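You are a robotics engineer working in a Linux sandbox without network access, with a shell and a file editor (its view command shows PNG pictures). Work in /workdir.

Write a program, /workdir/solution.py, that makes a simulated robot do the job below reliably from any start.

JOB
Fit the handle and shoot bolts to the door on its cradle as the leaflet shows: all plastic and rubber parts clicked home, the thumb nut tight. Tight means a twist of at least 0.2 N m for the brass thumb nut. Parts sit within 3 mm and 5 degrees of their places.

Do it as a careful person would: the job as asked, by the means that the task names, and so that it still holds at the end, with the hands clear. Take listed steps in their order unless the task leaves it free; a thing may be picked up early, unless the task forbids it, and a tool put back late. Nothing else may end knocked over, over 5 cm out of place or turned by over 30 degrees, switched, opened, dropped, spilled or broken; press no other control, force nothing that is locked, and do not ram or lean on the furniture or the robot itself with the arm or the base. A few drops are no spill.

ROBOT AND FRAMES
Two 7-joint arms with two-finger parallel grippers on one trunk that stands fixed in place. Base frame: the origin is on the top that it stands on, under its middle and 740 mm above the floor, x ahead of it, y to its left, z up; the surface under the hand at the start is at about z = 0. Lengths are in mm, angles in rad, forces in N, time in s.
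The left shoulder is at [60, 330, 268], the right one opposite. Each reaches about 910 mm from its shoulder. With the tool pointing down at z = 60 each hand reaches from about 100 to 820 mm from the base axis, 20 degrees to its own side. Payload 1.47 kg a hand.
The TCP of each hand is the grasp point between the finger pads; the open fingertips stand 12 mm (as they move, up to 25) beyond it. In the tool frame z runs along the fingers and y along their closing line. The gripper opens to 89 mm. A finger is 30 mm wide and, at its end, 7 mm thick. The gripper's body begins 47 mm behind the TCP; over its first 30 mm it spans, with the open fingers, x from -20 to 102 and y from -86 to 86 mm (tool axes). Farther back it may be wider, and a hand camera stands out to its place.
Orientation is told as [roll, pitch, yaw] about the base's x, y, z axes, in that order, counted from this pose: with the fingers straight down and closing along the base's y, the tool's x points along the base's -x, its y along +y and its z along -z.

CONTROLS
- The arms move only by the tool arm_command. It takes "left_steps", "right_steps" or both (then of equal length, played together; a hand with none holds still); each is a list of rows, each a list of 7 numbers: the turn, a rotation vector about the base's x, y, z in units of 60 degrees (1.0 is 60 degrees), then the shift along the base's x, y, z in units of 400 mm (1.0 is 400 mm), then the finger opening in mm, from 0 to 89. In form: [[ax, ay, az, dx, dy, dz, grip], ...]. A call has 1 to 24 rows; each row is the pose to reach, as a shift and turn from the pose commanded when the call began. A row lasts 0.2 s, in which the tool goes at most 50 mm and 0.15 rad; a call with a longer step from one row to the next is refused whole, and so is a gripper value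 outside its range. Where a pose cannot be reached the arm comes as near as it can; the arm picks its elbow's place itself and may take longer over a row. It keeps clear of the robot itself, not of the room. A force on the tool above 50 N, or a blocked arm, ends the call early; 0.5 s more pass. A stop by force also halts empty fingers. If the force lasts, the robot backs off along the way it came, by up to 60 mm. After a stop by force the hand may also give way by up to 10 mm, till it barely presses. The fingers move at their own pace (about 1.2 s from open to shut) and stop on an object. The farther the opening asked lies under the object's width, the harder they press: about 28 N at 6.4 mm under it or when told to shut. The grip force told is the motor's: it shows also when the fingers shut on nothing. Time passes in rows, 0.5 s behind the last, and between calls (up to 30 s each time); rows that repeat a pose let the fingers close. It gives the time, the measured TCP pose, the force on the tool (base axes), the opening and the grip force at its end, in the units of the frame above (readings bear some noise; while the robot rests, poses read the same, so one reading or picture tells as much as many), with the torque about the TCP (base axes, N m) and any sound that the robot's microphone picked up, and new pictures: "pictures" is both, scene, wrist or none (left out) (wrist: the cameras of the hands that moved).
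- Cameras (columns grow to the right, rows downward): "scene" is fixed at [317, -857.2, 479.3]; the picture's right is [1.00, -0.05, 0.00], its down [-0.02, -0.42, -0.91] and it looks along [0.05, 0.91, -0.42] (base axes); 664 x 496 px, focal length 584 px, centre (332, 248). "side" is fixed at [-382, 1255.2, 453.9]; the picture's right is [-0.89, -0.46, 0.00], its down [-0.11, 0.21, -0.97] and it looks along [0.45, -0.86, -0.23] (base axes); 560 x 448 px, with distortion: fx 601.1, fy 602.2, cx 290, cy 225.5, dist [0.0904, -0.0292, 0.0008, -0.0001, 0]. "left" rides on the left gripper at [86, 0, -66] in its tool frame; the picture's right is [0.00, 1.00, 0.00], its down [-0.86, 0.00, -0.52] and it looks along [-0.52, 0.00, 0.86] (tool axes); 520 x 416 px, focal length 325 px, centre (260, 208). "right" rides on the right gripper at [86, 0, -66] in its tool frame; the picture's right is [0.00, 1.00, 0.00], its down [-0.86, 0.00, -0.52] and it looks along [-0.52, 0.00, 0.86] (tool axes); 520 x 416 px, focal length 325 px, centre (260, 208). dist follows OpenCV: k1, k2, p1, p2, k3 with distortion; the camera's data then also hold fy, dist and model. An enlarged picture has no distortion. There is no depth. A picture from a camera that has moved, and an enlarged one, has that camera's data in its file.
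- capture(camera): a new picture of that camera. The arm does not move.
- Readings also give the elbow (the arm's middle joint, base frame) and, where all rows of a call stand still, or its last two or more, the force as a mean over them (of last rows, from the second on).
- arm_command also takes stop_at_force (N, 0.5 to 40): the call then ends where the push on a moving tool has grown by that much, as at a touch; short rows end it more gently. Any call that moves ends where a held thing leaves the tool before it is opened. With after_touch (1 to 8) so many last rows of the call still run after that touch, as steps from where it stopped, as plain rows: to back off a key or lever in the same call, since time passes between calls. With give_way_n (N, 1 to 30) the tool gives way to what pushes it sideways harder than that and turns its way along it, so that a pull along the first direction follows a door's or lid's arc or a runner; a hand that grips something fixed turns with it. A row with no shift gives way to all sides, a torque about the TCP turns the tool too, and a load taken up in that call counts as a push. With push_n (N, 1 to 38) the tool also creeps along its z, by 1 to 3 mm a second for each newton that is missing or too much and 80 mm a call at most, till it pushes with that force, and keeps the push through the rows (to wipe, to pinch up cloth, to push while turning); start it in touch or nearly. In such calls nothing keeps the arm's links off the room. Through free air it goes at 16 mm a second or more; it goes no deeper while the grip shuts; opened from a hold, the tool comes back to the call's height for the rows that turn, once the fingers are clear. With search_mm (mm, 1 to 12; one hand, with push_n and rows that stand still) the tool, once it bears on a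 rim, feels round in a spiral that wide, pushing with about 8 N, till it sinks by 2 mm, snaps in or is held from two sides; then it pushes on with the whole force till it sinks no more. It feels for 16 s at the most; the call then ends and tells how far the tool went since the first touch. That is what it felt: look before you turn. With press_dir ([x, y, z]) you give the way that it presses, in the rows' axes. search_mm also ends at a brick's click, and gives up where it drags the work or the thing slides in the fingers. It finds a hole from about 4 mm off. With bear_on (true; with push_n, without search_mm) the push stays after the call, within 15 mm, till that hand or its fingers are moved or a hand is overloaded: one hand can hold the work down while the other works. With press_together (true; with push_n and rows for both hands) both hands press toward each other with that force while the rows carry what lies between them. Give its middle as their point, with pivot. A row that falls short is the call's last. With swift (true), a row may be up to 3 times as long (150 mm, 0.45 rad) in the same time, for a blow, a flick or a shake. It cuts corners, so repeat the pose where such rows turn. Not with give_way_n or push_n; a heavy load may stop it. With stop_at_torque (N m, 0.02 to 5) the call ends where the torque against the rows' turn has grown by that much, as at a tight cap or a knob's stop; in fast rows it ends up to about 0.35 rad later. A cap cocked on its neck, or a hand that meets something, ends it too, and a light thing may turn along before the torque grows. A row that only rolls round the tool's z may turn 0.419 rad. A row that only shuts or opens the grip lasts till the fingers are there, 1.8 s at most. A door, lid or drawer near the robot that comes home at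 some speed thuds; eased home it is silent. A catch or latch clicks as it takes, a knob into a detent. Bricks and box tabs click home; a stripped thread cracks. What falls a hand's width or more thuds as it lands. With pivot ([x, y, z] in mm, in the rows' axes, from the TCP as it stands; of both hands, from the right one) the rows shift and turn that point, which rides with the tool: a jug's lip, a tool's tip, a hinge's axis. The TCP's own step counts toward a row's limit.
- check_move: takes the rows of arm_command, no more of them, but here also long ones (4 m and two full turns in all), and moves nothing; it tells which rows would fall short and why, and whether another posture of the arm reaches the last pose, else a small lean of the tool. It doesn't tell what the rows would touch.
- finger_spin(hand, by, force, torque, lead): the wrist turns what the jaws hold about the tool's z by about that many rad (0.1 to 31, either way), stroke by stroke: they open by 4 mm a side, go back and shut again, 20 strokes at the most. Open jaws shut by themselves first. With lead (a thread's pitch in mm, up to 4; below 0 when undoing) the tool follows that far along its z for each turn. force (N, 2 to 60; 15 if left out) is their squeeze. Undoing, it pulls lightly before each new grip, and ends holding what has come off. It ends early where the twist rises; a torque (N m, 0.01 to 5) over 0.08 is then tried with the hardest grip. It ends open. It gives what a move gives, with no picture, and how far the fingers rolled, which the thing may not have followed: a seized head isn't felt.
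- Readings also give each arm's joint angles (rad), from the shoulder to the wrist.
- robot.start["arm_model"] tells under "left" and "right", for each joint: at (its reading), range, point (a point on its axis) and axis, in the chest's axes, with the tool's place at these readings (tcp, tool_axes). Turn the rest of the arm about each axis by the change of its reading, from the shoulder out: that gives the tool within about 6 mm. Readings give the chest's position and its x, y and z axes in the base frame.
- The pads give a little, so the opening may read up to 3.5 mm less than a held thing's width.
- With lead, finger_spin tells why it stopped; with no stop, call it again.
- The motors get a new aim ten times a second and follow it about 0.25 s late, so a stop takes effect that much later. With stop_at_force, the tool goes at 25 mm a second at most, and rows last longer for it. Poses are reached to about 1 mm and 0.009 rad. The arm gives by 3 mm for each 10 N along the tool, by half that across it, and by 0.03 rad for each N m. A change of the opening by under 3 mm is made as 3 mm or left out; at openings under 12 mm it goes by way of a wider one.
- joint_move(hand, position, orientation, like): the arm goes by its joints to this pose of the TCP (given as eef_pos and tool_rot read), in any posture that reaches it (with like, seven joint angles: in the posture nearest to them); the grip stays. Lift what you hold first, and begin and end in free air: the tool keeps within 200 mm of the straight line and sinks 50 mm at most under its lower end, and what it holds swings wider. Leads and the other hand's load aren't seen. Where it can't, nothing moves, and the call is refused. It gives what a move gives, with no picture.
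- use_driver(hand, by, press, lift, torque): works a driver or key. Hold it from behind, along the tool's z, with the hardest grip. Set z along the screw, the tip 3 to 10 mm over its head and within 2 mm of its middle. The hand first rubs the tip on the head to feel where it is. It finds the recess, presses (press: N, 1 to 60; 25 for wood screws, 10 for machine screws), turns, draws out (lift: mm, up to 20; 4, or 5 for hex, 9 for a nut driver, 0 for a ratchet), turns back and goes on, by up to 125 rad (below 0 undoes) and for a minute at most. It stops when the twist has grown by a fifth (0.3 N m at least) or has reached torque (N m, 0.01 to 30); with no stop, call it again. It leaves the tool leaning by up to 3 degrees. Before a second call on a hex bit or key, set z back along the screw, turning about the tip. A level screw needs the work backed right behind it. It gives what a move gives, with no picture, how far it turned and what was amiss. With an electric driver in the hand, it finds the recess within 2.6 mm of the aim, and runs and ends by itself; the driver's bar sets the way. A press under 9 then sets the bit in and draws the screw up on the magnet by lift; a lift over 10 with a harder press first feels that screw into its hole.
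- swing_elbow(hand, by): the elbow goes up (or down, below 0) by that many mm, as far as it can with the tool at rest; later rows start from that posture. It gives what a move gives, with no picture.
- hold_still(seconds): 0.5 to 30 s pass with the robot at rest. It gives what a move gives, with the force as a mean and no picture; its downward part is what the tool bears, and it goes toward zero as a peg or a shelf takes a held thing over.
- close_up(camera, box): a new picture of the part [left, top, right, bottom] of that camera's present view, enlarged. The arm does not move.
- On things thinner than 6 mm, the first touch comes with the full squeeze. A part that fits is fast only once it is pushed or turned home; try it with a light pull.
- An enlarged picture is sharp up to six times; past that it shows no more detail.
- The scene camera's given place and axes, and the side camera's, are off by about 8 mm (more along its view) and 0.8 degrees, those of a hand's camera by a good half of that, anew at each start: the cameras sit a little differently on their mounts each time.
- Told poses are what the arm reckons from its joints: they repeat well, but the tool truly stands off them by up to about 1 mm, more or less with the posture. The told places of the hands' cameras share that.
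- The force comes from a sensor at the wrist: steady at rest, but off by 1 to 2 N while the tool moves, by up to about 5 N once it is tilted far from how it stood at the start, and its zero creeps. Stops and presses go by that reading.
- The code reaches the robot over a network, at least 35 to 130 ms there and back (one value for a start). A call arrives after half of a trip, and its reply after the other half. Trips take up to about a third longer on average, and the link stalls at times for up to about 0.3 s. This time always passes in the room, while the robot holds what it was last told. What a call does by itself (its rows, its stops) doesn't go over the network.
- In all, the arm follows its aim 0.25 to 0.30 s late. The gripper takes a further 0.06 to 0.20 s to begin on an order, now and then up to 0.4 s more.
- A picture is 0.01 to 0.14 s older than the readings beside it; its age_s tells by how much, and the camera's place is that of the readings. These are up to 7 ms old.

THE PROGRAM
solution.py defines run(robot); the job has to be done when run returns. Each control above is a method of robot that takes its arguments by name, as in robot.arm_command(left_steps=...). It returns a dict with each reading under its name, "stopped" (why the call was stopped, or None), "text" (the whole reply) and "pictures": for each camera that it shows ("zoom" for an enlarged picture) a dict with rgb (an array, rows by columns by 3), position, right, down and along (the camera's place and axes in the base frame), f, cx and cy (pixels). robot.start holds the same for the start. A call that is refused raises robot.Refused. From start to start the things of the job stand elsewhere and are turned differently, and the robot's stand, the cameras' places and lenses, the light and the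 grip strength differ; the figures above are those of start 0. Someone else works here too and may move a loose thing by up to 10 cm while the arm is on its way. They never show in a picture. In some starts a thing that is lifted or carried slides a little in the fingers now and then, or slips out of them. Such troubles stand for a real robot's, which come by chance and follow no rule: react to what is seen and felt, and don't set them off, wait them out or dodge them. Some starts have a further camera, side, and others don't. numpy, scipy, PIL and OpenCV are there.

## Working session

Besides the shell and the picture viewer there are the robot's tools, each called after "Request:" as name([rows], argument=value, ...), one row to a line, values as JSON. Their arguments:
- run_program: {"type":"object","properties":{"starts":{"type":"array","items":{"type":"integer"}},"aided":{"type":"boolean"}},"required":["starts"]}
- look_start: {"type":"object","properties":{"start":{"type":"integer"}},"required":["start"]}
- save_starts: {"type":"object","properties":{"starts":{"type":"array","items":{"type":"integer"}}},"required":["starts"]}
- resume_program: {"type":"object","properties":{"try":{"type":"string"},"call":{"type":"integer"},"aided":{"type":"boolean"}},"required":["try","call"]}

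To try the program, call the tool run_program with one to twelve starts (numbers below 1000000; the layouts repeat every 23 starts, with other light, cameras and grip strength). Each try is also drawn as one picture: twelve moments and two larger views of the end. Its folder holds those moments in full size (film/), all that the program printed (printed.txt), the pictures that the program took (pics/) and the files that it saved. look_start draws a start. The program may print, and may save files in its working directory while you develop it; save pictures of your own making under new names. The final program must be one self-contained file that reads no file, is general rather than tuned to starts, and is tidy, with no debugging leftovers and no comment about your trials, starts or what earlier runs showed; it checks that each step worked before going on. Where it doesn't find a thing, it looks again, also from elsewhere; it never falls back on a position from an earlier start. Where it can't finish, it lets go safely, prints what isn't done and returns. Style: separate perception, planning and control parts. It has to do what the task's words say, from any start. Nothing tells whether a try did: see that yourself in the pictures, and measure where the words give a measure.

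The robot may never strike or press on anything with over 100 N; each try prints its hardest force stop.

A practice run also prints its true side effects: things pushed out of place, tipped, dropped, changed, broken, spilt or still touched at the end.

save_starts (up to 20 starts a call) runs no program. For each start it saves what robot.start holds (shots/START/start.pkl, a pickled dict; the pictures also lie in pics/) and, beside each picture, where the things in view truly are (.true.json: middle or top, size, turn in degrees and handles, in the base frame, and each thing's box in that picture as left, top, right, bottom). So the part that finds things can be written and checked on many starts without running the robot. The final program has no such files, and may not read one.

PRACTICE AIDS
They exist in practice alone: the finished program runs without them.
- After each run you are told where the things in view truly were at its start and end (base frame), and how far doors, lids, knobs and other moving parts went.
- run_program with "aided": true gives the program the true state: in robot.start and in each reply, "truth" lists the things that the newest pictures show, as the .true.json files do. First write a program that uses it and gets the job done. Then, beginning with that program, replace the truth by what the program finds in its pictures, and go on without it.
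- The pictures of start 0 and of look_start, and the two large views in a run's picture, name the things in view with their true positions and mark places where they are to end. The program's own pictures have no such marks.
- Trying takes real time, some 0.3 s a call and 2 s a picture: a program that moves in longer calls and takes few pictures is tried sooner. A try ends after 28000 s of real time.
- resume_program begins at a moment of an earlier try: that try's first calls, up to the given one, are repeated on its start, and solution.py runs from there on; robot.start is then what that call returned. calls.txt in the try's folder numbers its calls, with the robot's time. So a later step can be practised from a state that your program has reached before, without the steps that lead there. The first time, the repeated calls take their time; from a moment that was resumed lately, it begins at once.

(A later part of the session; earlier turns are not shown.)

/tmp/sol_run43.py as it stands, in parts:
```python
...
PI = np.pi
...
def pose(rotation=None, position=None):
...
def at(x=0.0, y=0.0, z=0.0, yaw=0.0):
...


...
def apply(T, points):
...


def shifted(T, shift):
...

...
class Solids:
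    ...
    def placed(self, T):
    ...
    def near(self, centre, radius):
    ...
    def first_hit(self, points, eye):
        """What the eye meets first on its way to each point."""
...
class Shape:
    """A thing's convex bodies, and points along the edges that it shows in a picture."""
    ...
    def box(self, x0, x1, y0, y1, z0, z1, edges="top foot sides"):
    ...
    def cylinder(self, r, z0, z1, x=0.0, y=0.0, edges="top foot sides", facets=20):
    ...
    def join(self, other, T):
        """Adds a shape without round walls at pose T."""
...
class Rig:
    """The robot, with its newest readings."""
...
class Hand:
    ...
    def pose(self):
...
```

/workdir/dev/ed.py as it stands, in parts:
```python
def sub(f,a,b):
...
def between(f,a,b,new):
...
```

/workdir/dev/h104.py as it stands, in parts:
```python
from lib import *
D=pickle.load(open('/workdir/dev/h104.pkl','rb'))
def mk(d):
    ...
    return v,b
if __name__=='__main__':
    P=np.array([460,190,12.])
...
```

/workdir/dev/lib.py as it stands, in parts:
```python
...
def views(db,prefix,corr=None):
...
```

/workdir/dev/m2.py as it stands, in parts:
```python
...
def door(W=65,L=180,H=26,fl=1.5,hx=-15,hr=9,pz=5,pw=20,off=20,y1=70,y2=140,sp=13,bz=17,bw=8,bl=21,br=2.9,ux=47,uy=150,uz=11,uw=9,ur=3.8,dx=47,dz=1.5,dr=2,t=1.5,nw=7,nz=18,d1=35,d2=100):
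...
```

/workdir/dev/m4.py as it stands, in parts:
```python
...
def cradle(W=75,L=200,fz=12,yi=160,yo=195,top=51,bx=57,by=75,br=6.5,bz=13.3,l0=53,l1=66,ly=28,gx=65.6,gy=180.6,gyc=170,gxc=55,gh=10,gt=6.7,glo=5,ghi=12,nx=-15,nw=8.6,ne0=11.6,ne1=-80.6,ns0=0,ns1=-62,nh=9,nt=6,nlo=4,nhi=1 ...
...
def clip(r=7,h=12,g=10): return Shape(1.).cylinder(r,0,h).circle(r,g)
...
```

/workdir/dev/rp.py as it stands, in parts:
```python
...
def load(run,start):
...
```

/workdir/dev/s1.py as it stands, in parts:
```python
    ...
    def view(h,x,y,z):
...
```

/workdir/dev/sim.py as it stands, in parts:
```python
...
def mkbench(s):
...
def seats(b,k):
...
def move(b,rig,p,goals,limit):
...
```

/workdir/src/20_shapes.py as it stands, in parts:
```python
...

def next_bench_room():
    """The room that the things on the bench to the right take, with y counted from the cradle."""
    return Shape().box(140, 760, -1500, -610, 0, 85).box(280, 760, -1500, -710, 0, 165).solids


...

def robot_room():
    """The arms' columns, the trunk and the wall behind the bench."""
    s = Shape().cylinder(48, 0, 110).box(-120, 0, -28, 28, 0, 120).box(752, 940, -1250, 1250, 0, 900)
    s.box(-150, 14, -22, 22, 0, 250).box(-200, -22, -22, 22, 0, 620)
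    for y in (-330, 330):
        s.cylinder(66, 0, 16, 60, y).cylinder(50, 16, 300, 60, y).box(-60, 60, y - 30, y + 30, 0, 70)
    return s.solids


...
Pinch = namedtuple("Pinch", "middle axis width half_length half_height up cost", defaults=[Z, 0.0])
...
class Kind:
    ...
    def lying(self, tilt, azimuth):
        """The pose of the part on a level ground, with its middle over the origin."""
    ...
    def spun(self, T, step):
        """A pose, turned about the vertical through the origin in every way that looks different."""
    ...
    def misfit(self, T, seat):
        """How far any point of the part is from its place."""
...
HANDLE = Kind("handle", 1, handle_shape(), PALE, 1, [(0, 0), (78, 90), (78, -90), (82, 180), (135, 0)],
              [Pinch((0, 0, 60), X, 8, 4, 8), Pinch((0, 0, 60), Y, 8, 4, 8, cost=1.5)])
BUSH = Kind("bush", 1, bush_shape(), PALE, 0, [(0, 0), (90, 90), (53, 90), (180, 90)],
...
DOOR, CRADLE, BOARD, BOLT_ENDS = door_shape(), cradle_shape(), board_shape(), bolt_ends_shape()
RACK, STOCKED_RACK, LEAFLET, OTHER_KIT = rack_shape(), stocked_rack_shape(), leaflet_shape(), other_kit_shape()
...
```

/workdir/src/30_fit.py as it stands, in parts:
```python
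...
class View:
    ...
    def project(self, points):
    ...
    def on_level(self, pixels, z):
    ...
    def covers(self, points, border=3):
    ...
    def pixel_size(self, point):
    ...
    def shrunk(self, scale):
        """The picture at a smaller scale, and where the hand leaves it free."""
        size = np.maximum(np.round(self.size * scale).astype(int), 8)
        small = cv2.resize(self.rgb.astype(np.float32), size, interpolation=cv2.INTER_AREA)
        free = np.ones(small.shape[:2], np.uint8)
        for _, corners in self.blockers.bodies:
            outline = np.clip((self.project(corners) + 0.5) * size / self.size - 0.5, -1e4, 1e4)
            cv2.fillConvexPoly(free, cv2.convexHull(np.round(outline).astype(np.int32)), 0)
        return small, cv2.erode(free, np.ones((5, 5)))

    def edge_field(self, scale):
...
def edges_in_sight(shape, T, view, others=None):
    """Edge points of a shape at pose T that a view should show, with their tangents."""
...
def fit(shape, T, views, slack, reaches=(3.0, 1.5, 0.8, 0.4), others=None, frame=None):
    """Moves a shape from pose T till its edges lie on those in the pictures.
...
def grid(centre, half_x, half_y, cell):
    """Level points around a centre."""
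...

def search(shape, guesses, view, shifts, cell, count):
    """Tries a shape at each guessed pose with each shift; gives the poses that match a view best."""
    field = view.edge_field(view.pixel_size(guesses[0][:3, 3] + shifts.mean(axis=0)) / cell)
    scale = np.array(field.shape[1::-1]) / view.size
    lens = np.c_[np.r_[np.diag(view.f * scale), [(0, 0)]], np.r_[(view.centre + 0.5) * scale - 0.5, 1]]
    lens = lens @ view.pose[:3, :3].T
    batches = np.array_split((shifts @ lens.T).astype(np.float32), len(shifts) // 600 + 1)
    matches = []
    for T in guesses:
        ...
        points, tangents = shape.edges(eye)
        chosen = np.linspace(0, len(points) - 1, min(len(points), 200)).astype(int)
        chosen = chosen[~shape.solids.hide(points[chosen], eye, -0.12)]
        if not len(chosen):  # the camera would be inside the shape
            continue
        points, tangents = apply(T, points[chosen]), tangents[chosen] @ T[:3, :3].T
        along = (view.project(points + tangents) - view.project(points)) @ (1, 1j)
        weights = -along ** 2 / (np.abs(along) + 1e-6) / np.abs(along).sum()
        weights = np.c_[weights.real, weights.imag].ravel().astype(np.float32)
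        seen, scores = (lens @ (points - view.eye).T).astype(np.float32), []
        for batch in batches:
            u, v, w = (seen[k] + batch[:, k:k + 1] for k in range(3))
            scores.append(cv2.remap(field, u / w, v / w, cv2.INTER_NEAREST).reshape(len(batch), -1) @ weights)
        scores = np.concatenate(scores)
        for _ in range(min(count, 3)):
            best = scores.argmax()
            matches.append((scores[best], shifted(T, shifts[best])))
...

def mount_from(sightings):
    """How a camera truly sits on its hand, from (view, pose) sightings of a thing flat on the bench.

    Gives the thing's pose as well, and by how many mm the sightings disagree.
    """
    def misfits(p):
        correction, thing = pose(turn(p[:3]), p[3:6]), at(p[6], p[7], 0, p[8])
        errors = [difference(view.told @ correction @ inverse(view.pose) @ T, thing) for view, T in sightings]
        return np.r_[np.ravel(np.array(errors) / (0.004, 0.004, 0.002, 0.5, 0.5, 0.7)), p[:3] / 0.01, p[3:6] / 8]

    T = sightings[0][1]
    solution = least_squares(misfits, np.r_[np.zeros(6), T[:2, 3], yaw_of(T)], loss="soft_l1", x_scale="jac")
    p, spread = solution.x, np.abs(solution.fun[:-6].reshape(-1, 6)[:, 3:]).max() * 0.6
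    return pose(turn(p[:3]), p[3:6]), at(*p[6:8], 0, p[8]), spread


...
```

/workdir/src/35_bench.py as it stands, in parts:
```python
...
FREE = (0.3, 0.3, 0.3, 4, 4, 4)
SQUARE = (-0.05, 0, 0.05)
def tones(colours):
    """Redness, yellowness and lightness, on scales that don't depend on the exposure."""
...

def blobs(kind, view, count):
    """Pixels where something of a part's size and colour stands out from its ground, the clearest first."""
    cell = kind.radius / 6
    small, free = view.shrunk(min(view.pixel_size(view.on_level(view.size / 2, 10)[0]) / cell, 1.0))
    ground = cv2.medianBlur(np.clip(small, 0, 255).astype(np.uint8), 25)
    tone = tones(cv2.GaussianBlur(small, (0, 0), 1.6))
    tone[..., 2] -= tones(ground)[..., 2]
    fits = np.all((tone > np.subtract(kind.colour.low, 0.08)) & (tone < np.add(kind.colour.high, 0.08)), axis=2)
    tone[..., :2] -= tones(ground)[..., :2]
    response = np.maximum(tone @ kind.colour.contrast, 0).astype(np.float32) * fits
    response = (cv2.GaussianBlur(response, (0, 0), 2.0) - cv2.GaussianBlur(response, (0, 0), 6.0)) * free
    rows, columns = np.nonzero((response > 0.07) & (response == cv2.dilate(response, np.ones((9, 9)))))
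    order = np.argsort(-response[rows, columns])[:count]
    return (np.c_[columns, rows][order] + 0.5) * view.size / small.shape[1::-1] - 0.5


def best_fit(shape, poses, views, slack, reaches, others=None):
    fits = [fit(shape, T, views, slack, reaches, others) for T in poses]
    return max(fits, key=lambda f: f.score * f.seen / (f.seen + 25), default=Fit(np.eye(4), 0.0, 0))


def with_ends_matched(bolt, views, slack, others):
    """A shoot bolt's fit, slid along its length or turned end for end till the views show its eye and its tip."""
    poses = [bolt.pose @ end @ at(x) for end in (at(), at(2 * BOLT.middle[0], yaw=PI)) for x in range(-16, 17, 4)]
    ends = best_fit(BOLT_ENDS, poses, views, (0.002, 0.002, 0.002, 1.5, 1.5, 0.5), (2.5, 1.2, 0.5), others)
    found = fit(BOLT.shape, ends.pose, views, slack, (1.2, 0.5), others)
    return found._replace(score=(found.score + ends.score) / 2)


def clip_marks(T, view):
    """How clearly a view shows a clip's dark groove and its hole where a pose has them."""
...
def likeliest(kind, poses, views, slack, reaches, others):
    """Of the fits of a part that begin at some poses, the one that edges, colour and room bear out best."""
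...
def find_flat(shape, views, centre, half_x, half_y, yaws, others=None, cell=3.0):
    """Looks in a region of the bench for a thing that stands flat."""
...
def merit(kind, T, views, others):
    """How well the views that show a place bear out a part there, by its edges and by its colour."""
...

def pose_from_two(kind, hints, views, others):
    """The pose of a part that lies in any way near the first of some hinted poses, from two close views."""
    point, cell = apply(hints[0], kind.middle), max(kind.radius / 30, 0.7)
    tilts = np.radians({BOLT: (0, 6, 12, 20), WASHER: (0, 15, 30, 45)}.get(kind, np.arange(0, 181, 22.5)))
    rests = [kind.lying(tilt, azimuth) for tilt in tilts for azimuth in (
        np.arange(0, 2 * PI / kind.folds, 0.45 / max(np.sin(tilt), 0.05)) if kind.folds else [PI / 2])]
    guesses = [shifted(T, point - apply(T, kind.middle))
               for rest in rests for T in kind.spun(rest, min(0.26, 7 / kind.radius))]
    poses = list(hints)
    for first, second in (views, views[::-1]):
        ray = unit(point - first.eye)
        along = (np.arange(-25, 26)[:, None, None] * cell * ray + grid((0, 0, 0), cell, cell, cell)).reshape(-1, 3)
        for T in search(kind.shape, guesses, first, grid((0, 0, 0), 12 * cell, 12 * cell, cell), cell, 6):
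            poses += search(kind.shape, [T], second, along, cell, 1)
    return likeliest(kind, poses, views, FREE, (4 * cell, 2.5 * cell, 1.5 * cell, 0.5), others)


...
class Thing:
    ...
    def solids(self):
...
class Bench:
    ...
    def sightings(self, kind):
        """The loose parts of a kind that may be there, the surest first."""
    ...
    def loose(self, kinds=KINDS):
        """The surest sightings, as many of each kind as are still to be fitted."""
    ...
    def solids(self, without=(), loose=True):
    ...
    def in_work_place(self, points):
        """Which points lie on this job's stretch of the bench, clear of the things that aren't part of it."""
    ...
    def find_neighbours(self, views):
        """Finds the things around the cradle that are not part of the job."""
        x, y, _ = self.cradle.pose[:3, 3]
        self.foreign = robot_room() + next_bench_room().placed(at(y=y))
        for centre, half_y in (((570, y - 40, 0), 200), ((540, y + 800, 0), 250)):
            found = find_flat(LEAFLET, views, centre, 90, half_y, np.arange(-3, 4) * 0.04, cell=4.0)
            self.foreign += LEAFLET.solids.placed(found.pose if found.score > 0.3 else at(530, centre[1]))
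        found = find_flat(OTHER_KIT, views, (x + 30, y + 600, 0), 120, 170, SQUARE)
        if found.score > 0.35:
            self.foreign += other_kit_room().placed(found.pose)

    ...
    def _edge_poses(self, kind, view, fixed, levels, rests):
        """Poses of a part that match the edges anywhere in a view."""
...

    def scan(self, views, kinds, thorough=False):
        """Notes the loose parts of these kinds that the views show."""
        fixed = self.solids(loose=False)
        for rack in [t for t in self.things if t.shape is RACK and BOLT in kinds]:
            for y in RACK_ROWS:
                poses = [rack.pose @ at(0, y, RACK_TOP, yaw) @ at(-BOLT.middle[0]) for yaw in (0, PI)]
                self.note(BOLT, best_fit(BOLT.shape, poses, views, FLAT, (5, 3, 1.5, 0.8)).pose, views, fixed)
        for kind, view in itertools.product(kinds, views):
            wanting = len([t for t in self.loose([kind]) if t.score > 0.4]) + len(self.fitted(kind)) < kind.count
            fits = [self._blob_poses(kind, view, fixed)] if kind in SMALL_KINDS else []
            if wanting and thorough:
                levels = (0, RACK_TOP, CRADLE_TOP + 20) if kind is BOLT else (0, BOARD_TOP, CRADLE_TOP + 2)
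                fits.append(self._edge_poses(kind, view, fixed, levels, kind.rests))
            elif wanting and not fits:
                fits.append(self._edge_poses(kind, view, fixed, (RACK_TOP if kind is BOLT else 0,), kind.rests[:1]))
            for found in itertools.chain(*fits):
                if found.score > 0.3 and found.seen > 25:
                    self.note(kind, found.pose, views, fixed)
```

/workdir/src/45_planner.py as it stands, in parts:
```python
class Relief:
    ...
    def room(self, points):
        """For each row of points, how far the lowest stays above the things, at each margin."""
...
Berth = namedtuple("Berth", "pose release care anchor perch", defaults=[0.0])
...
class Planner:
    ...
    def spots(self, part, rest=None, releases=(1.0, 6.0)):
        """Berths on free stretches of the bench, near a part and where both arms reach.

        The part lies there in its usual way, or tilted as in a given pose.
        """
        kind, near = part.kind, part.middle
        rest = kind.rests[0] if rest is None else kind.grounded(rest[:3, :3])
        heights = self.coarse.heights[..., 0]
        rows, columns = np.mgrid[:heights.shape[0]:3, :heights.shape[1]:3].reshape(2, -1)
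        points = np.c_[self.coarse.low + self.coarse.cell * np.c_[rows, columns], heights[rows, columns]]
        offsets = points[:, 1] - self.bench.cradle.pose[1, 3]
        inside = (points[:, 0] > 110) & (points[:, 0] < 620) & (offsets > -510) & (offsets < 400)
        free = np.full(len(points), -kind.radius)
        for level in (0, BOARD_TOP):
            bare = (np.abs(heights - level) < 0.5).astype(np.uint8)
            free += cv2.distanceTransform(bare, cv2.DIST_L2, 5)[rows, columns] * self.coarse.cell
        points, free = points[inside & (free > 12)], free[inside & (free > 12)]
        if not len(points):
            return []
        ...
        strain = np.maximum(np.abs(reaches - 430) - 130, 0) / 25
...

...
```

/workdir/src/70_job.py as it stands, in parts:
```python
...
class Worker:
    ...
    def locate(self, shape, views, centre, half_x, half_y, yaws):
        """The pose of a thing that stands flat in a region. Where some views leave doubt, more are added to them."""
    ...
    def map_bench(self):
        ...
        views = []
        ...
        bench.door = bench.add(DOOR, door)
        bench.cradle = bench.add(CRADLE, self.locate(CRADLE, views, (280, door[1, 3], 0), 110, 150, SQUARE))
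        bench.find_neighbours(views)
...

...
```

View /tmp/a.png

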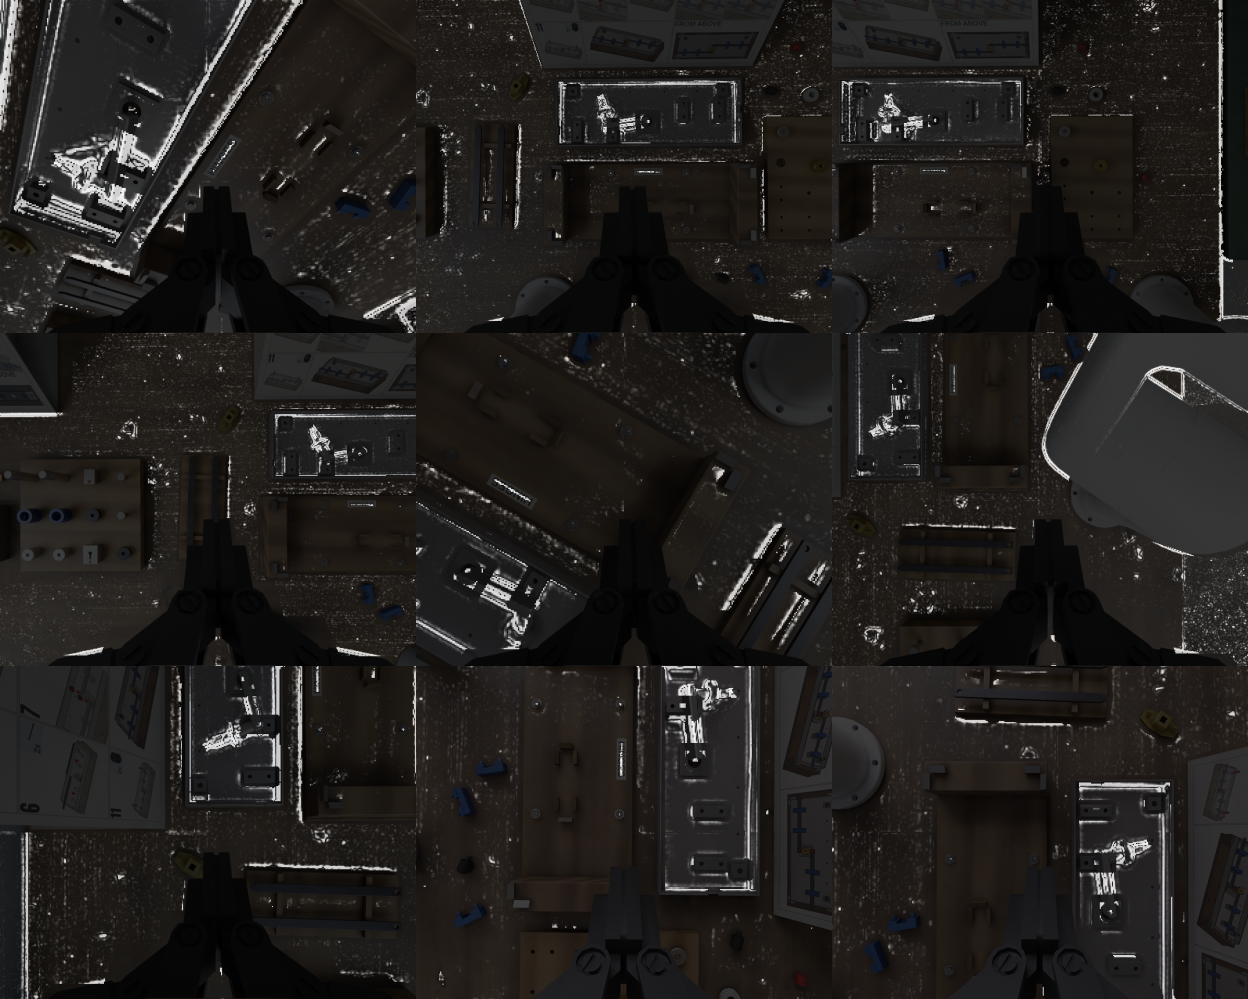

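```bash
cd /workdir/dev && cat > /tmp/t6.py <<'E'
import sys; sys.path.insert(0,'/workdir/dev')
from h104 import *
import time
T0=pickle.load(open('/tmp/hT.pkl','rb')); M0=apply(T0,HANDLE.middle); R0=apply(T0,38*Z)
def strange(b,v,kind,cell=1.5,op=4):
    sc=min(v.pixel_size(v.on_level(v.size/2,10)[0])/cell,1)
    small,free=v.shrunk(sc); size=np.array(small.shape[1::-1])
    px=lambda P:np.clip((v.project(P)+.5)*size/v.size-.5,-1e4,1e4).round().astype(np.int32)
    tone=tones(cv2.GaussianBlur(small,(0,0),0.7))
    grey=np.all((tone[...,:2]>kind.colour.low[:2])&(tone[...,:2]<kind.colour.high[:2]),axis=2).astype(np.uint8)
    L=tone[...,2]; sharp=np.abs(L-cv2.GaussianBlur(L,(0,0),1.2))
    edge=np.clip(sharp/0.03,0,1)**2
    for t in b.things:
        if not t.loose:
            P,tg=edges_in_sight(t.shape,t.pose,v)
            if len(P): cv2.polylines(free,list(np.stack([px(P-3*tg),px(P+3*tg)],1)),False,0,3)
    bodies=b.foreign.bodies+[x for t in b.loose() if t.kind is not kind for x in t.solids.bodies]
    for _,c in bodies:
        if ((c-v.eye)@v.pose[:3,2]).min()>10:
            h=cv2.convexHull(px(c)); cv2.fillConvexPoly(free,h,0); cv2.polylines(free,[h],True,0,7)
    m=(edge*grey*free).astype(np.float32)
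    m=cv2.morphologyEx(cv2.blur(m,(5,5)),cv2.MORPH_OPEN,np.ones((op,op)))**2
    r=cv2.GaussianBlur(m,(0,0),12/cell)
    rows,cols=np.nonzero((r==cv2.dilate(r,np.ones((35,35))))&(r>0.01)); o=np.argsort(-r[rows,cols])
    U=(np.c_[cols,rows][o]+.5)*v.size/size-.5; P=v.on_level(U,22); ok=b.in_work_place(P)
    return P[ok],r[rows,cols][o][ok]
def anyway(kind,point,pivot):
    tilts=np.radians(np.arange(0,181,22.5))
    rests = [kind.lying(tilt, azimuth) for tilt in tilts for azimuth in (
        np.arange(0, 2 * PI / kind.folds, 0.45 / max(np.sin(tilt), 0.05)) if kind.folds else [PI / 2])]
    return [shifted(T, point - apply(T, pivot)) for rest in rests for T in kind.spun(rest, min(0.26, 7 / kind.radius))]
if __name__=='__main__':
  for k in (0,1,2,4,6,10,15,24,25,29,30,32):
    v,b=mk(D[k]); fixed=b.solids(loose=False)
    P,s=strange(b,v,HANDLE,op=8)
    print(k,[(round(np.linalg.norm((p-R0)[:2])),round(float(x),2)) for p,x in zip(P[:4],s)],end=' ')
    p=min(P[:3],key=lambda p:np.linalg.norm(p-R0)); t=time.time()
    G=anyway(HANDLE,p,38*Z); G=[g for g in G if apply(g,HANDLE.shape.solids.corners)[:,2].min()>-25]
    cell=2.2
    C=search(HANDLE.shape,G,v,grid((0,0,0),18,18,cell),cell,8)
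    F=[fit(HANDLE.shape,T,[v],FREE,(4*cell,2.5*cell,1.5*cell,1.2),fixed.near(p,150)) for T in C]
    print(len(G),'%.1fs'%(time.time()-t),' '.join('%d:%.2f'%(HANDLE.misfit(f.pose,T0),f.score) for f in F))
E
python /tmp/t6.py
```

```text
0 [(109, 0.36), (59, 0.28), (39, 0.23), (10, 0.22)] 3068 1.8s 96:0.25 126:0.28 74:0.35 104:0.19 111:0.32 67:0.35 129:0.22 158:0.31
1 [(50, 0.16), (16, 0.1), (92, 0.07), (201, 0.07)] 3068 1.8s 6:0.61 32:0.40 41:0.32 12:0.43 6:0.61 12:0.36 31:0.33 36:0.29
2 [(58, 0.19), (34, 0.16), (11, 0.14), (719, 0.05)] 3068 1.8s 115:0.47 54:0.32 56:0.28 74:0.30 6:0.58 89:0.20 59:0.23 42:0.30
4 [(14, 0.14), (47, 0.07), (408, 0.04), (96, 0.02)] 3068 1.8s 9:0.33 27:0.48 46:0.37 11:0.35 199:0.41 31:0.31 16:0.35 34:0.31
6 [(44, 0.11), (311, 0.02), (281, 0.02)] 3068 1.8s 124:0.22 104:0.26 117:0.48 92:0.35 106:0.21 106:0.25 124:0.20 117:0.28
10 [(15, 0.1), (45, 0.07), (474, 0.03), (363, 0.02)] 3068 1.8s 7:0.49 8:0.49 23:0.39 90:0.33 93:0.32 198:0.33 63:0.25 34:0.40
15 [(9, 0.2), (76, 0.12), (62, 0.12), (99, 0.09)] 3068 1.8s 132:0.15 142:0.28 125:0.20 36:0.44 127:0.16 131:0.29 113:0.24 144:0.23
24 [(53, 0.16), (55, 0.14), (262, 0.06), (265, 0.02)] 3068 1.8s 105:0.15 74:0.41 114:0.21 57:0.23 109:0.16 105:0.19 129:0.18 106:0.20
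25 [(49, 0.13), (18, 0.09), (91, 0.06), (96, 0.06)] 3068 1.8s 15:0.38 10:0.41 29:0.18 28:0.29 9:0.22 99:0.13 34:0.26 25:0.24
29 [(55, 0.24), (13, 0.23), (54, 0.17), (183, 0.1)] 3068 1.8s 15:0.58 10:0.29 5:0.67 70:0.17 41:0.31 82:0.20 106:0.22 10:0.36
30 [(259, 0.21), (96, 0.1), (88, 0.06), (47, 0.06)] 3068 1.8s 169:0.46 165:0.19 152:0.23 154:0.26 150:0.16 162:0.12 168:0.20 176:0.31
32 [(5, 0.14), (76, 0.13), (75, 0.12), (97, 0.12)] 3068 1.8s 131:0.38 111:0.30 145:0.28 151:0.28 135:0.30 87:0.30 145:0.24 26:0.43
```

```bash
cd /workdir/dev && cat > /tmp/t7.py <<'E'
import sys; sys.path.insert(0,'/workdir/dev'); sys.path.insert(0,'/tmp')
from t6 import *
import t5
src=open('/workdir/src/30_fit.py').read(); src=src[src.index('def search'):src.index('def mount_from')]
exec(src.replace('def search','def search0').replace("        weights = np.c_[weights.real","        weights = weights-np.abs(weights)*weights.sum()\n        weights=weights/np.abs(weights).sum()\n        weights = np.c_[weights.real"))
for name,S,cell,N in (('plain',search,2.2,16),('zero',search0,2.2,16),('zero',search0,3.2,16),('plain',search,3.2,16)):
  out=[]
  for k in (0,1,2,4,6,10,15,24,25,29,30,32):
    v,b=mk(D[k]); fixed=b.solids(loose=False)
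    small,m,r,size=t5.strange(b,v,HANDLE)
    rows,cols=np.nonzero((r==cv2.dilate(r,np.ones((25,25))))&(r>0.01)); o=np.argsort(-r[rows,cols])
    U=(np.c_[cols,rows][o]+.5)*v.size/size-.5; P=v.on_level(U,22); P=P[b.in_work_place(P)]
    p=min(P[:2],key=lambda p:np.linalg.norm(p-R0)); t=time.time()
    G=anyway(HANDLE,p,30*Z+10*X); G=[g for g in G if apply(g,HANDLE.shape.solids.corners)[:,2].min()>-25]
    C=S(HANDLE.shape,G,v,grid((0,0,0),26,26,cell),cell,N)
    near=fixed.near(p,150)
    f=likeliest(HANDLE,C,[v],FREE,(10,6,3,1.2),near)
    out.append('%d/%d:%.2f'%(np.linalg.norm(p-R0),HANDLE.misfit(f.pose,T0),merit(HANDLE,f.pose,[v],fixed)))
  print(name,cell,'%.1fs'%(time.time()-t),' '.join(out))
E
python /tmp/t7.py
```

```text
Traceback (most recent call last):
  File "/tmp/t7.py", line 10, in <module>
    small,m,r,size=t5.strange(b,v,HANDLE)
                   ^^^^^^^^^^
AttributeError: module 't5' has no attribute 'strange'
```

```bash
cd /workdir/dev && cp /tmp/t5.py /tmp/sal5.py && sed -i 's/import t5/import sal5 as t5/' /tmp/t7.py && python /tmp/t7.py
```

```text
plain 2.2 2.5s 3/6:0.39 5/5:0.42 11/4:0.42 10/5:0.38 43/7:0.28 5/5:0.28 10/5:0.20 46/147:0.16 4/6:0.40 41/50:0.15 55/98:0.25 4/13:0.28
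zero 2.2 2.5s 3/32:0.16 5/5:0.42 11/4:0.42 10/5:0.38 43/7:0.28 5/5:0.28 10/5:0.20 46/131:0.11 4/4:0.24 41/155:0.00 55/105:0.00 4/13:0.28
zero 3.2 2.0s 3/167:0.17 5/5:0.42 11/5:0.42 10/5:0.38 43/7:0.28 5/5:0.29 10/39:0.28 46/75:0.23 4/9:0.35 41/62:0.08 55/104:0.11 4/63:0.32
plain 3.2 2.1s 3/95:0.14 5/5:0.42 11/5:0.42 10/5:0.38 43/106:0.24 5/5:0.29 10/192:0.09 46/149:0.15 4/9:0.35 41/65:0.08 55/104:0.11 4/63:0.32
```

```bash
cd /workdir && sed -n 178,196p src/20_shapes.py; cat dev/ed.py; cat dev/trace.py | head -70; cat dev/force.py; cat dev/sim.py; cat dev/build.py
```

```text
def nut_shape():
    return Shape(1.0).cylinder(12.4, 3.3, 12.6).circle(3.25, 12.6).cylinder(7, 0, 3.3, edges="foot").circle(3.25, 0)


def buffer_shape():
    s = Shape(0.8).cylinder(7.95, 0, 15).cone(7.95, 15, 5.95, 17, edges="top sides")
    return s.cylinder(3.5, -5.7, 0, edges="sides").cone(2.55, -7, 3.5, -5.7, edges="foot sides")


Pinch = namedtuple("Pinch", "middle axis width half_length half_height up cost", defaults=[Z, 0.0])
Pinch.__doc__ = "Two opposite faces that the fingers can close on."
Colour = namedtuple("Colour", "contrast low high")
Colour.__doc__ = "How a part stands out from its ground, and its range, in redness, yellowness and lightness."

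RED = Colour((1.3, 0, 0), (0.42, -0.3, -2), (2, 0.7, 2))
BLUE = Colour((-1, -1, 0), (-2, -2, -2), (-0.08, -0.22, 2))
BRASS = Colour((-1.8, 1.8, 0), (-0.15, 0.36, -2), (0.42, 2, 2))
def sub(f,a,b):
    import glob
    f=glob.glob('/workdir/src/%s*'%f)[0] if f[0].isdigit() else '/workdir/'+f
    s=open(f).read(); assert s.count(a)==1,(f,a[:80],s.count(a)); open(f,'w').write(s.replace(a,b))
def between(f,a,b,new):
    import glob
    f=glob.glob('/workdir/src/%s*'%f)[0]
    s=open(f).read(); assert s.count(a)==1,(f,a,s.count(a)); i=s.index(a); j=s.index(b,i) if b else len(s); open(f,'w').write(s[:i]+new+s[j:])
VERBOSE=True
def _fmt(v):
    if isinstance(v,Fit): return 'Fit(%s s%.2f n%d)'%(_fmt(v.pose),v.score,v.seen)
    if isinstance(v,Grip): return 'Grip(%s %s w%.0f/%.0f room%.1f hold%s -> %s)'%(v.hand.name[0],_fmt(v.tool),v.width,v.opening,v.room,apply(inverse(v.part)@v.tool,fingertip(v.width)*Z).round(1).tolist(),_fmt(v.part))
    if isinstance(v,np.ndarray) and v.shape==(4,4): return '[%.1f %.1f %.1f y%.1f t%.1f]'%(*v[:3,3],np.degrees(yaw_of(v)),np.degrees(angle(v[:3,2],Z)))
    if isinstance(v,np.ndarray): return str(v.round(1).tolist())
    if isinstance(v,Thing): return '%s@%s'%(v.kind.name if v.kind else 'thing',_fmt(v.pose))
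    if isinstance(v,(Kind,Hand)): return v.name
    if isinstance(v,float): return '%.2f'%v
    if isinstance(v,Berth): return 'B'+_fmt(v.pose)
    if isinstance(v,(tuple,list)): return '('+' '.join(_fmt(x) for x in v[:4])+')'
    if isinstance(v,(View,Solids,Shape,Planner,dict)): return '.'
    return str(v)
_depth=[0]; _pics=[0]
def _draw(view,shape,T,others,tag):
    im=np.clip(view.rgb,0,255).astype(np.uint8).copy()
    P,t=edges_in_sight(shape,T,view,others)
    for u in view.project(P): cv2.circle(im,tuple(int(v) for v in u*16),10,(0,255,0),-1,cv2.LINE_AA,4)
    _pics[0]+=1; name='f%03d_%s'%(_pics[0],tag); cv2.imwrite(name+'.jpg',im[...,::-1]); return name
def _wrapf(name,getargs):
    f=globals()[name]
    def g(*a,**k):
        _depth[0]+=1
        try: r=f(*a,**k)
        finally: _depth[0]-=1
        if _depth[0]==0 or name=='fit' and _depth[0]==100:
            shape,T,views,others=getargs(*a,**k); tag=''
            if isinstance(r,Fit):
                tag=' '.join(_draw(v,shape,r.pose,others,name) for v in views[:2])
                kinds=[q for q in KINDS if q.shape is shape]
                if kinds: tag+=' share '+_fmt([outline_share(kinds[0],r.pose,v,others) for v in views[:2]])+' misfit %.1f'%kinds[0].misfit(r.pose,T)
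            print('  >',name,_fmt(T),'=',_fmt(r),tag)
        return r
    globals()[name]=g
_wrapf('fit',lambda shape,T,views,slack,reaches=None,others=None,frame=None:(shape,T,views,others))
_wrapf('best_fit',lambda shape,poses,views,slack,reaches,others=None:(shape,poses[0] if poses else np.eye(4),views,others))
_wrapf('pose_from_one',lambda kind,hint,view,others:(kind.shape,hint,[view],others))
_wrapf('pose_from_two',lambda kind,hints,views,others:(kind.shape,hints[0],views,others))
_wrapf('pose_in_hand',lambda kind,T,tool,view:(kind.shape,T,[view],None))
_wrapf('find_door',lambda view,c,a,b:(DOOR,at(*c),[view],None))
def _wrapm(cls,name,quiet=False,after=None):
    f=getattr(cls,name)
    def g(self,*a,**k):
        t=_tm.process_time()
        if not quiet: print('==',name,*map(_fmt,a))
        _depth[0]+=quiet
        try: r=f(self,*a,**k)
        finally: _depth[0]-=quiet
        if r is not None and not quiet or name in('journey','placement','touch','shove'): print('  <',name,_fmt(r),'%.1fs'%(_tm.process_time()-t))
        if after: after(self,_tm.process_time()-t)
        return r
    setattr(cls,name,g)
def _show(b,t): print('  scan %.1fs:'%t,'; '.join('%s%s %.2f %s t%.0f'%('' if p in b.loose() else '?',p.kind.name,p.score,p.middle.round().astype(int).tolist(),np.degrees(angle(p.pose[:3,2],Z))) for p in b.things if p.kind and p.loose))
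_wrapm(Bench,'scan',True,_show)
for _n in('journey','placement','touch','shove'): _wrapm(Planner,_n,True)
for _n in('calibrate','inspect','pick','place','recover','make_room','shove','lower'): _wrapm(Worker,_n)
for _n in('fit_parts','seat_under','press','tighten','try_twist','carry_door','clear_cradle'): _wrapm(Fitter,_n)
_mc=mount_correction
def mount_correction(s):
    r=_mc(s); print('  mount',np.degrees(turn_vector(r[0][:3,:3])),r[0][:3,3],_fmt(r[1]),'spread %.2f'%r[2]); return r
_sas=seat_as_seen
def seat_as_seen(seat,*a):
    _depth[0]+=1
    try: r=_sas(seat,*a)
    finally: _depth[0]-=1
    fit(a[0].shape,shifted(a[0].pose,(r-seat)[:3,3]),a[1],(0.002,0.002,0.02,.3,.3,0.3),(1,.4),a[2]); print('  seat shift',(r-seat)[:3,3]); return r
_place=Worker.place
def _fplace(self,grip,berths=()):
    if self.load[1].kind is HANDLE and grip.berth.anchor and not getattr(self,'_f1',0):
        self._f1=1; print('FORCED handle error'); grip=grip._replace(part=shifted(grip.part,-4.5*Y), tool=shifted(grip.tool,-4.5*Y))
    return _place(self,grip,berths)
Worker.place=_fplace
_cd=Fitter.carry_door
def _fcd(self,home,seat):
    if not getattr(self,'_f2',0):
        self._f2=1; print('FORCED door error'); seat=shifted(seat,4.5*Y)
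    return _cd(self,home,seat)
Fitter.carry_door=_fcd
"""planner on the true layouts"""
import time
from lib import *
from truth import things
NAMES={'handle':HANDLE,'crank':CRANK,'shoot bolt':BOLT,'washer':WASHER,'bush':BUSH,'clip':CLIP,'buffer':BUFFER,'guide':GUIDE,'nut':NUT}
def true_pose(t):
    k=next(v for n,v in NAMES.items() if n in t['name']); yaw,tilt=np.radians([t['yaw'],t['tilt']])
    if 5<t['tilt']<175: R=turn((yaw+PI/2)*Z)@turn(tilt*X)
    else: R=turn((yaw+(0 if k in(HANDLE,BOLT) else PI/2))*Z)@turn(tilt*X)
    T=pose(R,np.array(t['centre'])-R@k.middle)
    low=apply(T,k.shape.solids.corners)[:,2].min(); g=min((0,12,14,17,21.5),key=lambda z:abs(z-low))
    return k,shifted(T,(g-low)*Z) if abs(g-low)<1.6 else T
LEAF=[-62,-45,13,3,5,0,3,10,4,20,0,5,0,65,-3,30,0,39,29,16,30,0,20]
def mkbench(s):
    T=things(s); b=Bench(); g=lambda n:[t for t in T if n in t['name']]
    d=g('panel')[0]; w=g('washer')[0]['centre']; cy=round((w[1]+255-25)/50)*50+25
    b.door=b.add(DOOR,at(d['centre'][0]-4,d['centre'][1],0,np.radians(d['yaw']+90))); b.cradle=b.add(CRADLE,at(w[0]-135.5 if s==20 else 274.5,cy))
    b.board=b.add(BOARD,at(w[0]-90,w[1]-54)); bs=g('shoot bolt'); m=np.mean([t['centre'] for t in bs],axis=0)
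    b.add(RACK,at(m[0],m[1],0,np.radians(bs[0]['yaw'])))
    b.foreign=robot_room()+next_bench_room().placed(at(y=cy))+LEAFLET.solids.placed(at(549-50*(s==20),cy+LEAF[s]))+other_kit_room().placed(at(314-50*(s==20),cy+550))+LEAFLET.solids.placed(at(530,cy+800))
    for t in T:
        if 'panel' not in t['name']: k,P=true_pose(t); b.add(k.shape,P,k,1.0)
    class R: start=pickle.load(open('/workdir/shots/%d/start.pkl'%s,'rb'))
    return b,R
def seats(b,k):
    D=b.cradle.pose@at(z=52)
    return {HANDLE:[(D@at(-15,0,-40,-PI/2),2.5)],BUSH:[(D@at(-15,0,6),2.5)],CRANK:[(D@at(-15,0,14),.5)],BOLT:[(D@at(-15-20*s,0,18.2,s*PI/2),4) for s in(1,-1)],CLIP:[(D@at(-15+20*s,0,22),2.5) for s in(1,-1)],
     GUIDE:[(D@at(x,y,18.2),2.5) for x,y in GUIDE_BOSSES],WASHER:[(D@at(-15,0,30),3)],NUT:[(D@at(-15,0,33),6.5)],BUFFER:[(D@at(x,y,12),2.5) for x,y in BUFFER_BOSSES]}[k]
def desc(g): return '%s%.0f° w%.0f/%.0f r%.1f'%(g.hand.name[0],np.degrees(angle(g.tool[:3,2],-Z)),g.width,g.opening,g.room)
def teleport(rig,hand,T):
    rig.readings=dict(rig.readings); n=hand.name
    rig.readings[n+'_eef_pos']=T[:3,3]; rig.readings[n+'_tool_rot']=Rotation.from_matrix(T[:3,:3]@TOOL_DOWN).as_euler('xyz'); rig.readings[n+'_joint angles']=hand.kinematics.solve(T)[0][0]; rig.readings[n+'_finger_gap']=30.
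def ways(rig,P,a,z):
    teleport(rig,a.hand,P.parking(a.hand)); out=''
    for g in (a,z):
        T=shifted(g.tool,55*Z); out+='' if P.way(g.hand,T) else ' NOWAY'; teleport(rig,g.hand,T)
    return out
def move(b,rig,p,goals,limit):
    k=p.kind; lines=[]; worst=0
    for hop in range(6):
        t=time.time(); P=Planner(b,rig.hands,[p]); c,a,z=P.journey(p,goals)
        if a is None:
            t=time.time(); sh=P.shove(p); print('  NO PLAN',k.name,p.middle.round(),np.degrees(angle(p.pose[:3,2],Z)).round(),'shove',sh and (sh[0].name,sh[1][:3,3].round(),round(np.degrees(angle(sh[1][:3,2],-Z))),sh[2].round(),'DRAG'*sh[3]),'%.1fs'%(time.time()-t))
            if not sh: return False
            p.pose=shifted(p.pose,sh[2]); continue
        hold=inverse(a.part)@a.tool; w=ways(rig,P,a,z); done=not goals or z.berth is goals[0]; worst=max(worst,c+100*bool(w))
        lines.append('%s c%.1f %s>%s %s tip%s%s'%(p.middle.round().astype(int).tolist(),c,desc(a),desc(z),'goal' if done else '',apply(hold,fingertip(a.width)*Z).round(1).tolist(),w)); p.pose=z.berth.pose
        if done: break
    if worst>limit: print('  ',k.name,' | '.join(lines))
    return True
if __name__=='__main__':
 limit=float(sys.argv[1])
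 for s in map(int,sys.argv[2:]):
  b,R=mkbench(s); rig=Rig(R); print('START',s)
  for p in b.loose():
    if np.all(np.abs(apply(inverse(b.cradle.pose),p.middle)[:2])<(76,196)): move(b,rig,p,[],limit/2)
  for k in(HANDLE,BUSH,CRANK,BOLT,CLIP,GUIDE,WASHER,NUT,BUFFER):
    if k is BUSH:
        g=Planner(b,rig.hands,[b.door]).door_grips([b.door.pose,b.cradle.pose@at(z=52),b.door.pose])
        if g is None or limit<1: print('   door',g and [(x[:3,3].round().tolist(),round(np.degrees(angle(x[:3,2],-Z)))) for x in g.values()])
        b.door.pose=b.cradle.pose@at(z=52)
    S=[Berth(T,rel,10,b.door) for T,rel in seats(b,k)]
    ps=b.loose([k])
    if k is BOLT: ps.sort(key=lambda p:-p.middle[1])
    for i,p in enumerate(ps):
        move(b,rig,p,S[i:],limit*(1 if k in(GUIDE,BUFFER) else .4))
        p.pose=S[i].pose; p.loose=False
"""build.py [--final] [extra files...]: concatenates src/*.py (+ dev extras) into solution.py"""
import glob,sys
args=[a for a in sys.argv[1:] if not a.startswith('--')]
text=''.join(open(f).read() for f in sorted(glob.glob('/workdir/src/*.py'))).rstrip()+'\n'
if '--final' not in sys.argv:
    for a in args+['dev/record.py']: text+='\n\n'+open('/workdir/'+a).read()
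compile(text,'solution.py','exec')
open('/workdir/solution.py','w').write(text); print(len(text.splitlines()),'lines')
```

```bash
cd /workdir/dev && mkdir -p keep46 && cp ../src/*.py keep46/ && cat > e55.py <<'E'
from ed import *
sub('20','''    """The arms' columns, the trunk and the wall behind the bench."""
    s = Shape().cylinder(48, 0, 110).box(-120, 0, -28, 28, 0, 120).box(752, 940, -1250, 1250, 0, 900)
''','''    """The arms' columns and the trunk."""
    s = Shape().cylinder(48, 0, 110).box(-120, 0, -28, 28, 0, 120)
''')
between('20','def next_bench_room','def robot_room','''def surroundings_room():
    """The room that the wall and the work places on both sides take, in the frame of the cradle."""
    s = Shape().box(472, 800, -1800, 1800, 0, 900)
    s.box(-135, 472, -1500, -610, 0, 85).box(5, 472, -1500, -710, 0, 165)
    return s.solids + LEAFLET.solids.placed(at(230, 790)) + LEAFLET.solids.placed(at(230, 900))


def unexplored_room():
    """The room that things and the wall may take on a bench not yet seen."""
    s = Shape()
    for x, height in ((-150, 165), (520, 265), (650, 900)):
        s.box(x, 950, -1250, 1250, 0, height)
    return s.solids


''')
sub('20','''Pinch((0, 0, 60), Y, 8, 4, 8, cost=1.5)])''','''Pinch((0, 0, 60), Y, 8, 4, 8, cost=1.5),
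               Pinch((32, 0, 4.75), Z, 9.5, 8, 6, Y, 5.0)])''')
between('35','''        x, y, _ = self.cradle.pose[:3, 3]
        self.foreign = robot_room() + next''','''        found = find_flat(OTHER_KIT''','''        x, y, _ = self.cradle.pose[:3, 3]
        self.foreign = robot_room() + surroundings_room().placed(at(x, y))
        found = find_flat(LEAFLET, views, (x + 280, y, 0), 70, 200, np.arange(-3, 4) * 0.04, cell=4.0)
        for T in [found.pose] if found.score > 0.3 else [at(x + 255, y + aside) for aside in (-150, 150)]:
            self.foreign += LEAFLET.solids.placed(T)
''')
sub('45','''        offsets = points[:, 1] - self.bench.cradle.pose[1, 3]
        inside = (points[:, 0] > 110) & (points[:, 0] < 620) & (offsets > -510) & (offsets < 400)
''','''        ahead, aside, _ = (points - self.bench.cradle.pose[:3, 3]).T
        inside = (points[:, 0] > 110) & (ahead < 345) & (aside > -510) & (aside < 400)
''')
sub('70','''self.locate(CRADLE, views, (280, door[1, 3], 0), 110, 150, SQUARE))''','''self.locate(CRADLE, views, door[:3, 3] - 170 * X, 110, 150, SQUARE))''')

sub('35','''    response = (cv2.GaussianBlur(response, (0, 0), 2.0) - cv2.GaussianBlur(response, (0, 0), 6.0)) * free
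    rows, columns = np.nonzero((response > 0.07) & (response == cv2.dilate(response, np.ones((9, 9)))))
    order = np.argsort(-response[rows, columns])[:count]
    return (np.c_[columns, rows][order] + 0.5) * view.size / small.shape[1::-1] - 0.5
''','''    response = (cv2.GaussianBlur(response, (0, 0), 2.0) - cv2.GaussianBlur(response, (0, 0), 6.0)) * free
    return peaks(response, view, 0.07, 9)[:count]


def odd_spots(kind, view, things, covered):
    """Pixels around which many edges of a part's colour are neither those of some things nor in covered room."""
    small, free = view.shrunk(min(view.pixel_size(view.on_level(view.size / 2, 10)[0]) / 1.5, 1.0))
    for thing in things:
        points, tangents = edges_in_sight(thing.shape, thing.pose, view)
        strokes = view.project_shrunk(points[:, None] + tangents[:, None] * [[-3], [3]], small)
        cv2.polylines(free, list(strokes), False, 0, 5)
    for _, corners in covered.bodies:
        if ((corners - view.eye) @ view.pose[:3, 2]).min() > 10:
            outline = cv2.convexHull(view.project_shrunk(corners, small))
            cv2.polylines(cv2.fillConvexPoly(free, outline, 0), [outline], True, 0, 7)
    tone = tones(cv2.GaussianBlur(small, (0, 0), 0.7))
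    fits = np.all((tone > kind.colour.low)[..., :2] & (tone < kind.colour.high)[..., :2], axis=2)
    detail = np.minimum(np.square((tone[..., 2] - cv2.GaussianBlur(tone[..., 2], (0, 0), 1.2)) / 0.03), 1)
    return peaks(cv2.GaussianBlur(detail * fits * free, (0, 0), 15), view, 0.1, 25)
''')
sub('35','''def blobs(kind, view, count):''','''def peaks(response, view, least, spacing):
    """The pixels of a view at which a shrunk map of it has peaks, the highest first."""
    rows, columns = np.nonzero((response > least) & (response == cv2.dilate(response, np.ones((spacing, spacing)))))
    order = np.argsort(-response[rows, columns])
    return (np.c_[columns, rows][order] + 0.5) * view.size / response.shape[::-1] - 0.5


def blobs(kind, view, count):''')
sub('30','''            outline = np.clip((self.project(corners) + 0.5) * size / self.size - 0.5, -1e4, 1e4)
            cv2.fillConvexPoly(free, cv2.convexHull(np.round(outline).astype(np.int32)), 0)
        return small, cv2.erode(free, np.ones((5, 5)))
''','''            cv2.fillConvexPoly(free, cv2.convexHull(self.project_shrunk(corners, small)), 0)
        return small, cv2.erode(free, np.ones((5, 5)))

    def project_shrunk(self, points, small):
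        """The whole pixels at which points show in a shrunk picture."""
        pixels = (self.project(points) + 0.5) * small.shape[1::-1] / self.size - 0.5
        return np.round(np.clip(pixels, -1e4, 1e4)).astype(np.int32)
''')
sub('35','''def pose_from_two(kind, hints, views, others):
    """The pose of a part that lies in any way near the first of some hinted poses, from two close views."""
    point, cell = apply(hints[0], kind.middle), max(kind.radius / 30, 0.7)
    tilts''','''def guesses_around(kind, pivot, point):
    """Poses of a part, turned in every way that it may lie, that have a place of it at a point."""
    tilts''')
sub('35','''    guesses = [shifted(T, point - apply(T, kind.middle))
               for rest in rests for T in kind.spun(rest, min(0.26, 7 / kind.radius))]
    poses = list(hints)
''','''    return [shifted(T, point - apply(T, pivot)) for rest in rests for T in kind.spun(rest, min(0.26, 7 / kind.radius))]


def pose_from_two(kind, hints, views, others):
    """The pose of a part that lies in any way near the first of some hinted poses, from two close views."""
    point, cell = apply(hints[0], kind.middle), max(kind.radius / 30, 0.7)
    guesses, poses = guesses_around(kind, kind.middle, point), list(hints)
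''')
sub('35','''    def scan(self, views, kinds, thorough=False):''','''    def _propped_handles(self, view, fixed):
        """Poses of the handle, at any slant, that may explain the odd spots in a view."""
        covered = sum((t.solids for t in self.loose() if t.kind is not HANDLE), self.foreign)
        spots = odd_spots(HANDLE, view, [t for t in self.things if not t.loose], covered)
        points = fixed.placed(at(z=18)).first_hit(view.on_level(spots, 22), view.eye) if len(spots) else spots
        for point in points[self.in_work_place(points)][:3] if len(points) else ():
            guesses = [T for T in guesses_around(HANDLE, (10, 0, 30), point)
                       if apply(T, HANDLE.shape.solids.corners)[:, 2].min() > -25]
            poses = search(HANDLE.shape, guesses, view, grid((0, 0, 0), 26, 26, 2.2), 2.2, 16)
            yield likeliest(HANDLE, poses, [view], FREE, (10, 6, 3, 1.2), fixed.near(point, 150))

    def scan(self, views, kinds, thorough=False):''')
sub('35','''                fits.append(self._edge_poses(kind, view, fixed, levels, kind.rests))
''','''                fits.append(self._edge_poses(kind, view, fixed, levels, kind.rests))
                fits += [self._propped_handles(view, fixed)] if kind is HANDLE else []
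''')
sub('dev/sim.py','''robot_room()+next_bench_room().placed(at(y=cy))+''','''robot_room()+surroundings_room().placed(b.cradle.pose)+''')
E
PYTHONPATH=. python e55.py && cat > /tmp/t8.py <<'E'
import sys; sys.path.insert(0,'/workdir/dev')
from h104 import *
import time
T0=pickle.load(open('/tmp/hT.pkl','rb'))
for k in range(len(D)):
    v,b=mk(D[k]); b.things=[t for t in b.things if t.kind is not HANDLE]; t=time.time()
    b.scan([v],[HANDLE],True)
    print(k,'seen' if v.covers(apply(T0,38*Z),20) else '    ','%.0fs'%(time.time()-t),[(round(HANDLE.misfit(h.pose,T0)),round(h.score,2)) for h in b.sightings(HANDLE)])
from sim import mkbench,desc,move,seats
b2,R=mkbench(12); rig=Rig(R)
p=b2.loose([HANDLE])[0]; p.pose=T0
S=[Berth(T,rel,10,b2.cradle) for T,rel in seats(b2,HANDLE)]
move(b2,rig,p,S,0)
E
python /tmp/t8.py
```

```text
0 seen 14s [(7, 0.29)]
1 seen 18s [(5, 0.32)]
2 seen 16s [(5, 0.32)]
3      13s []
4 seen 15s [(5, 0.29)]
5      6s []
6 seen 9s [(7, 0.21), (290, 0.17)]
7      11s []
8      5s []
9      12s [(43, 0.22)]
10 seen 14s [(5, 0.21)]
11      10s []
12      11s [(684, 0.19)]
13      12s [(269, 0.27)]
14 seen 12s [(114, 0.2)]
15 seen 13s []
16      8s []
17      10s [(891, 0.17)]
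18      6s []
19      5s []
20      7s []
21      11s [(149, 0.18)]
22      11s []
23      8s []
24 seen 12s []
25 seen 14s [(6, 0.31)]
26      8s []
27      10s []
28      12s []
29 seen 11s [(166, 0.25), (269, 0.19)]
30 seen 11s [(355, 0.41), (98, 0.19)]
31      6s []
32 seen 12s [(155, 0.3), (13, 0.21)]
33      11s [(415, 0.2)]
   handle [461, 182, 14] c18.0 l8° w8/24 r1.8>l8° w8/17 r2.7  tip[0.0, 2.9, 73.6] | [580, 524, 11] c11.0 l53° w8/24 r1.5>l55° w8/17 r43.9  tip[-0.0, -2.6, 54.5] | [580, 524, 43] c0.8 l0° w8/24 r53.0>l0° w8/17 r46.1 goal tip[0.0, 0.0, 53.0]
```

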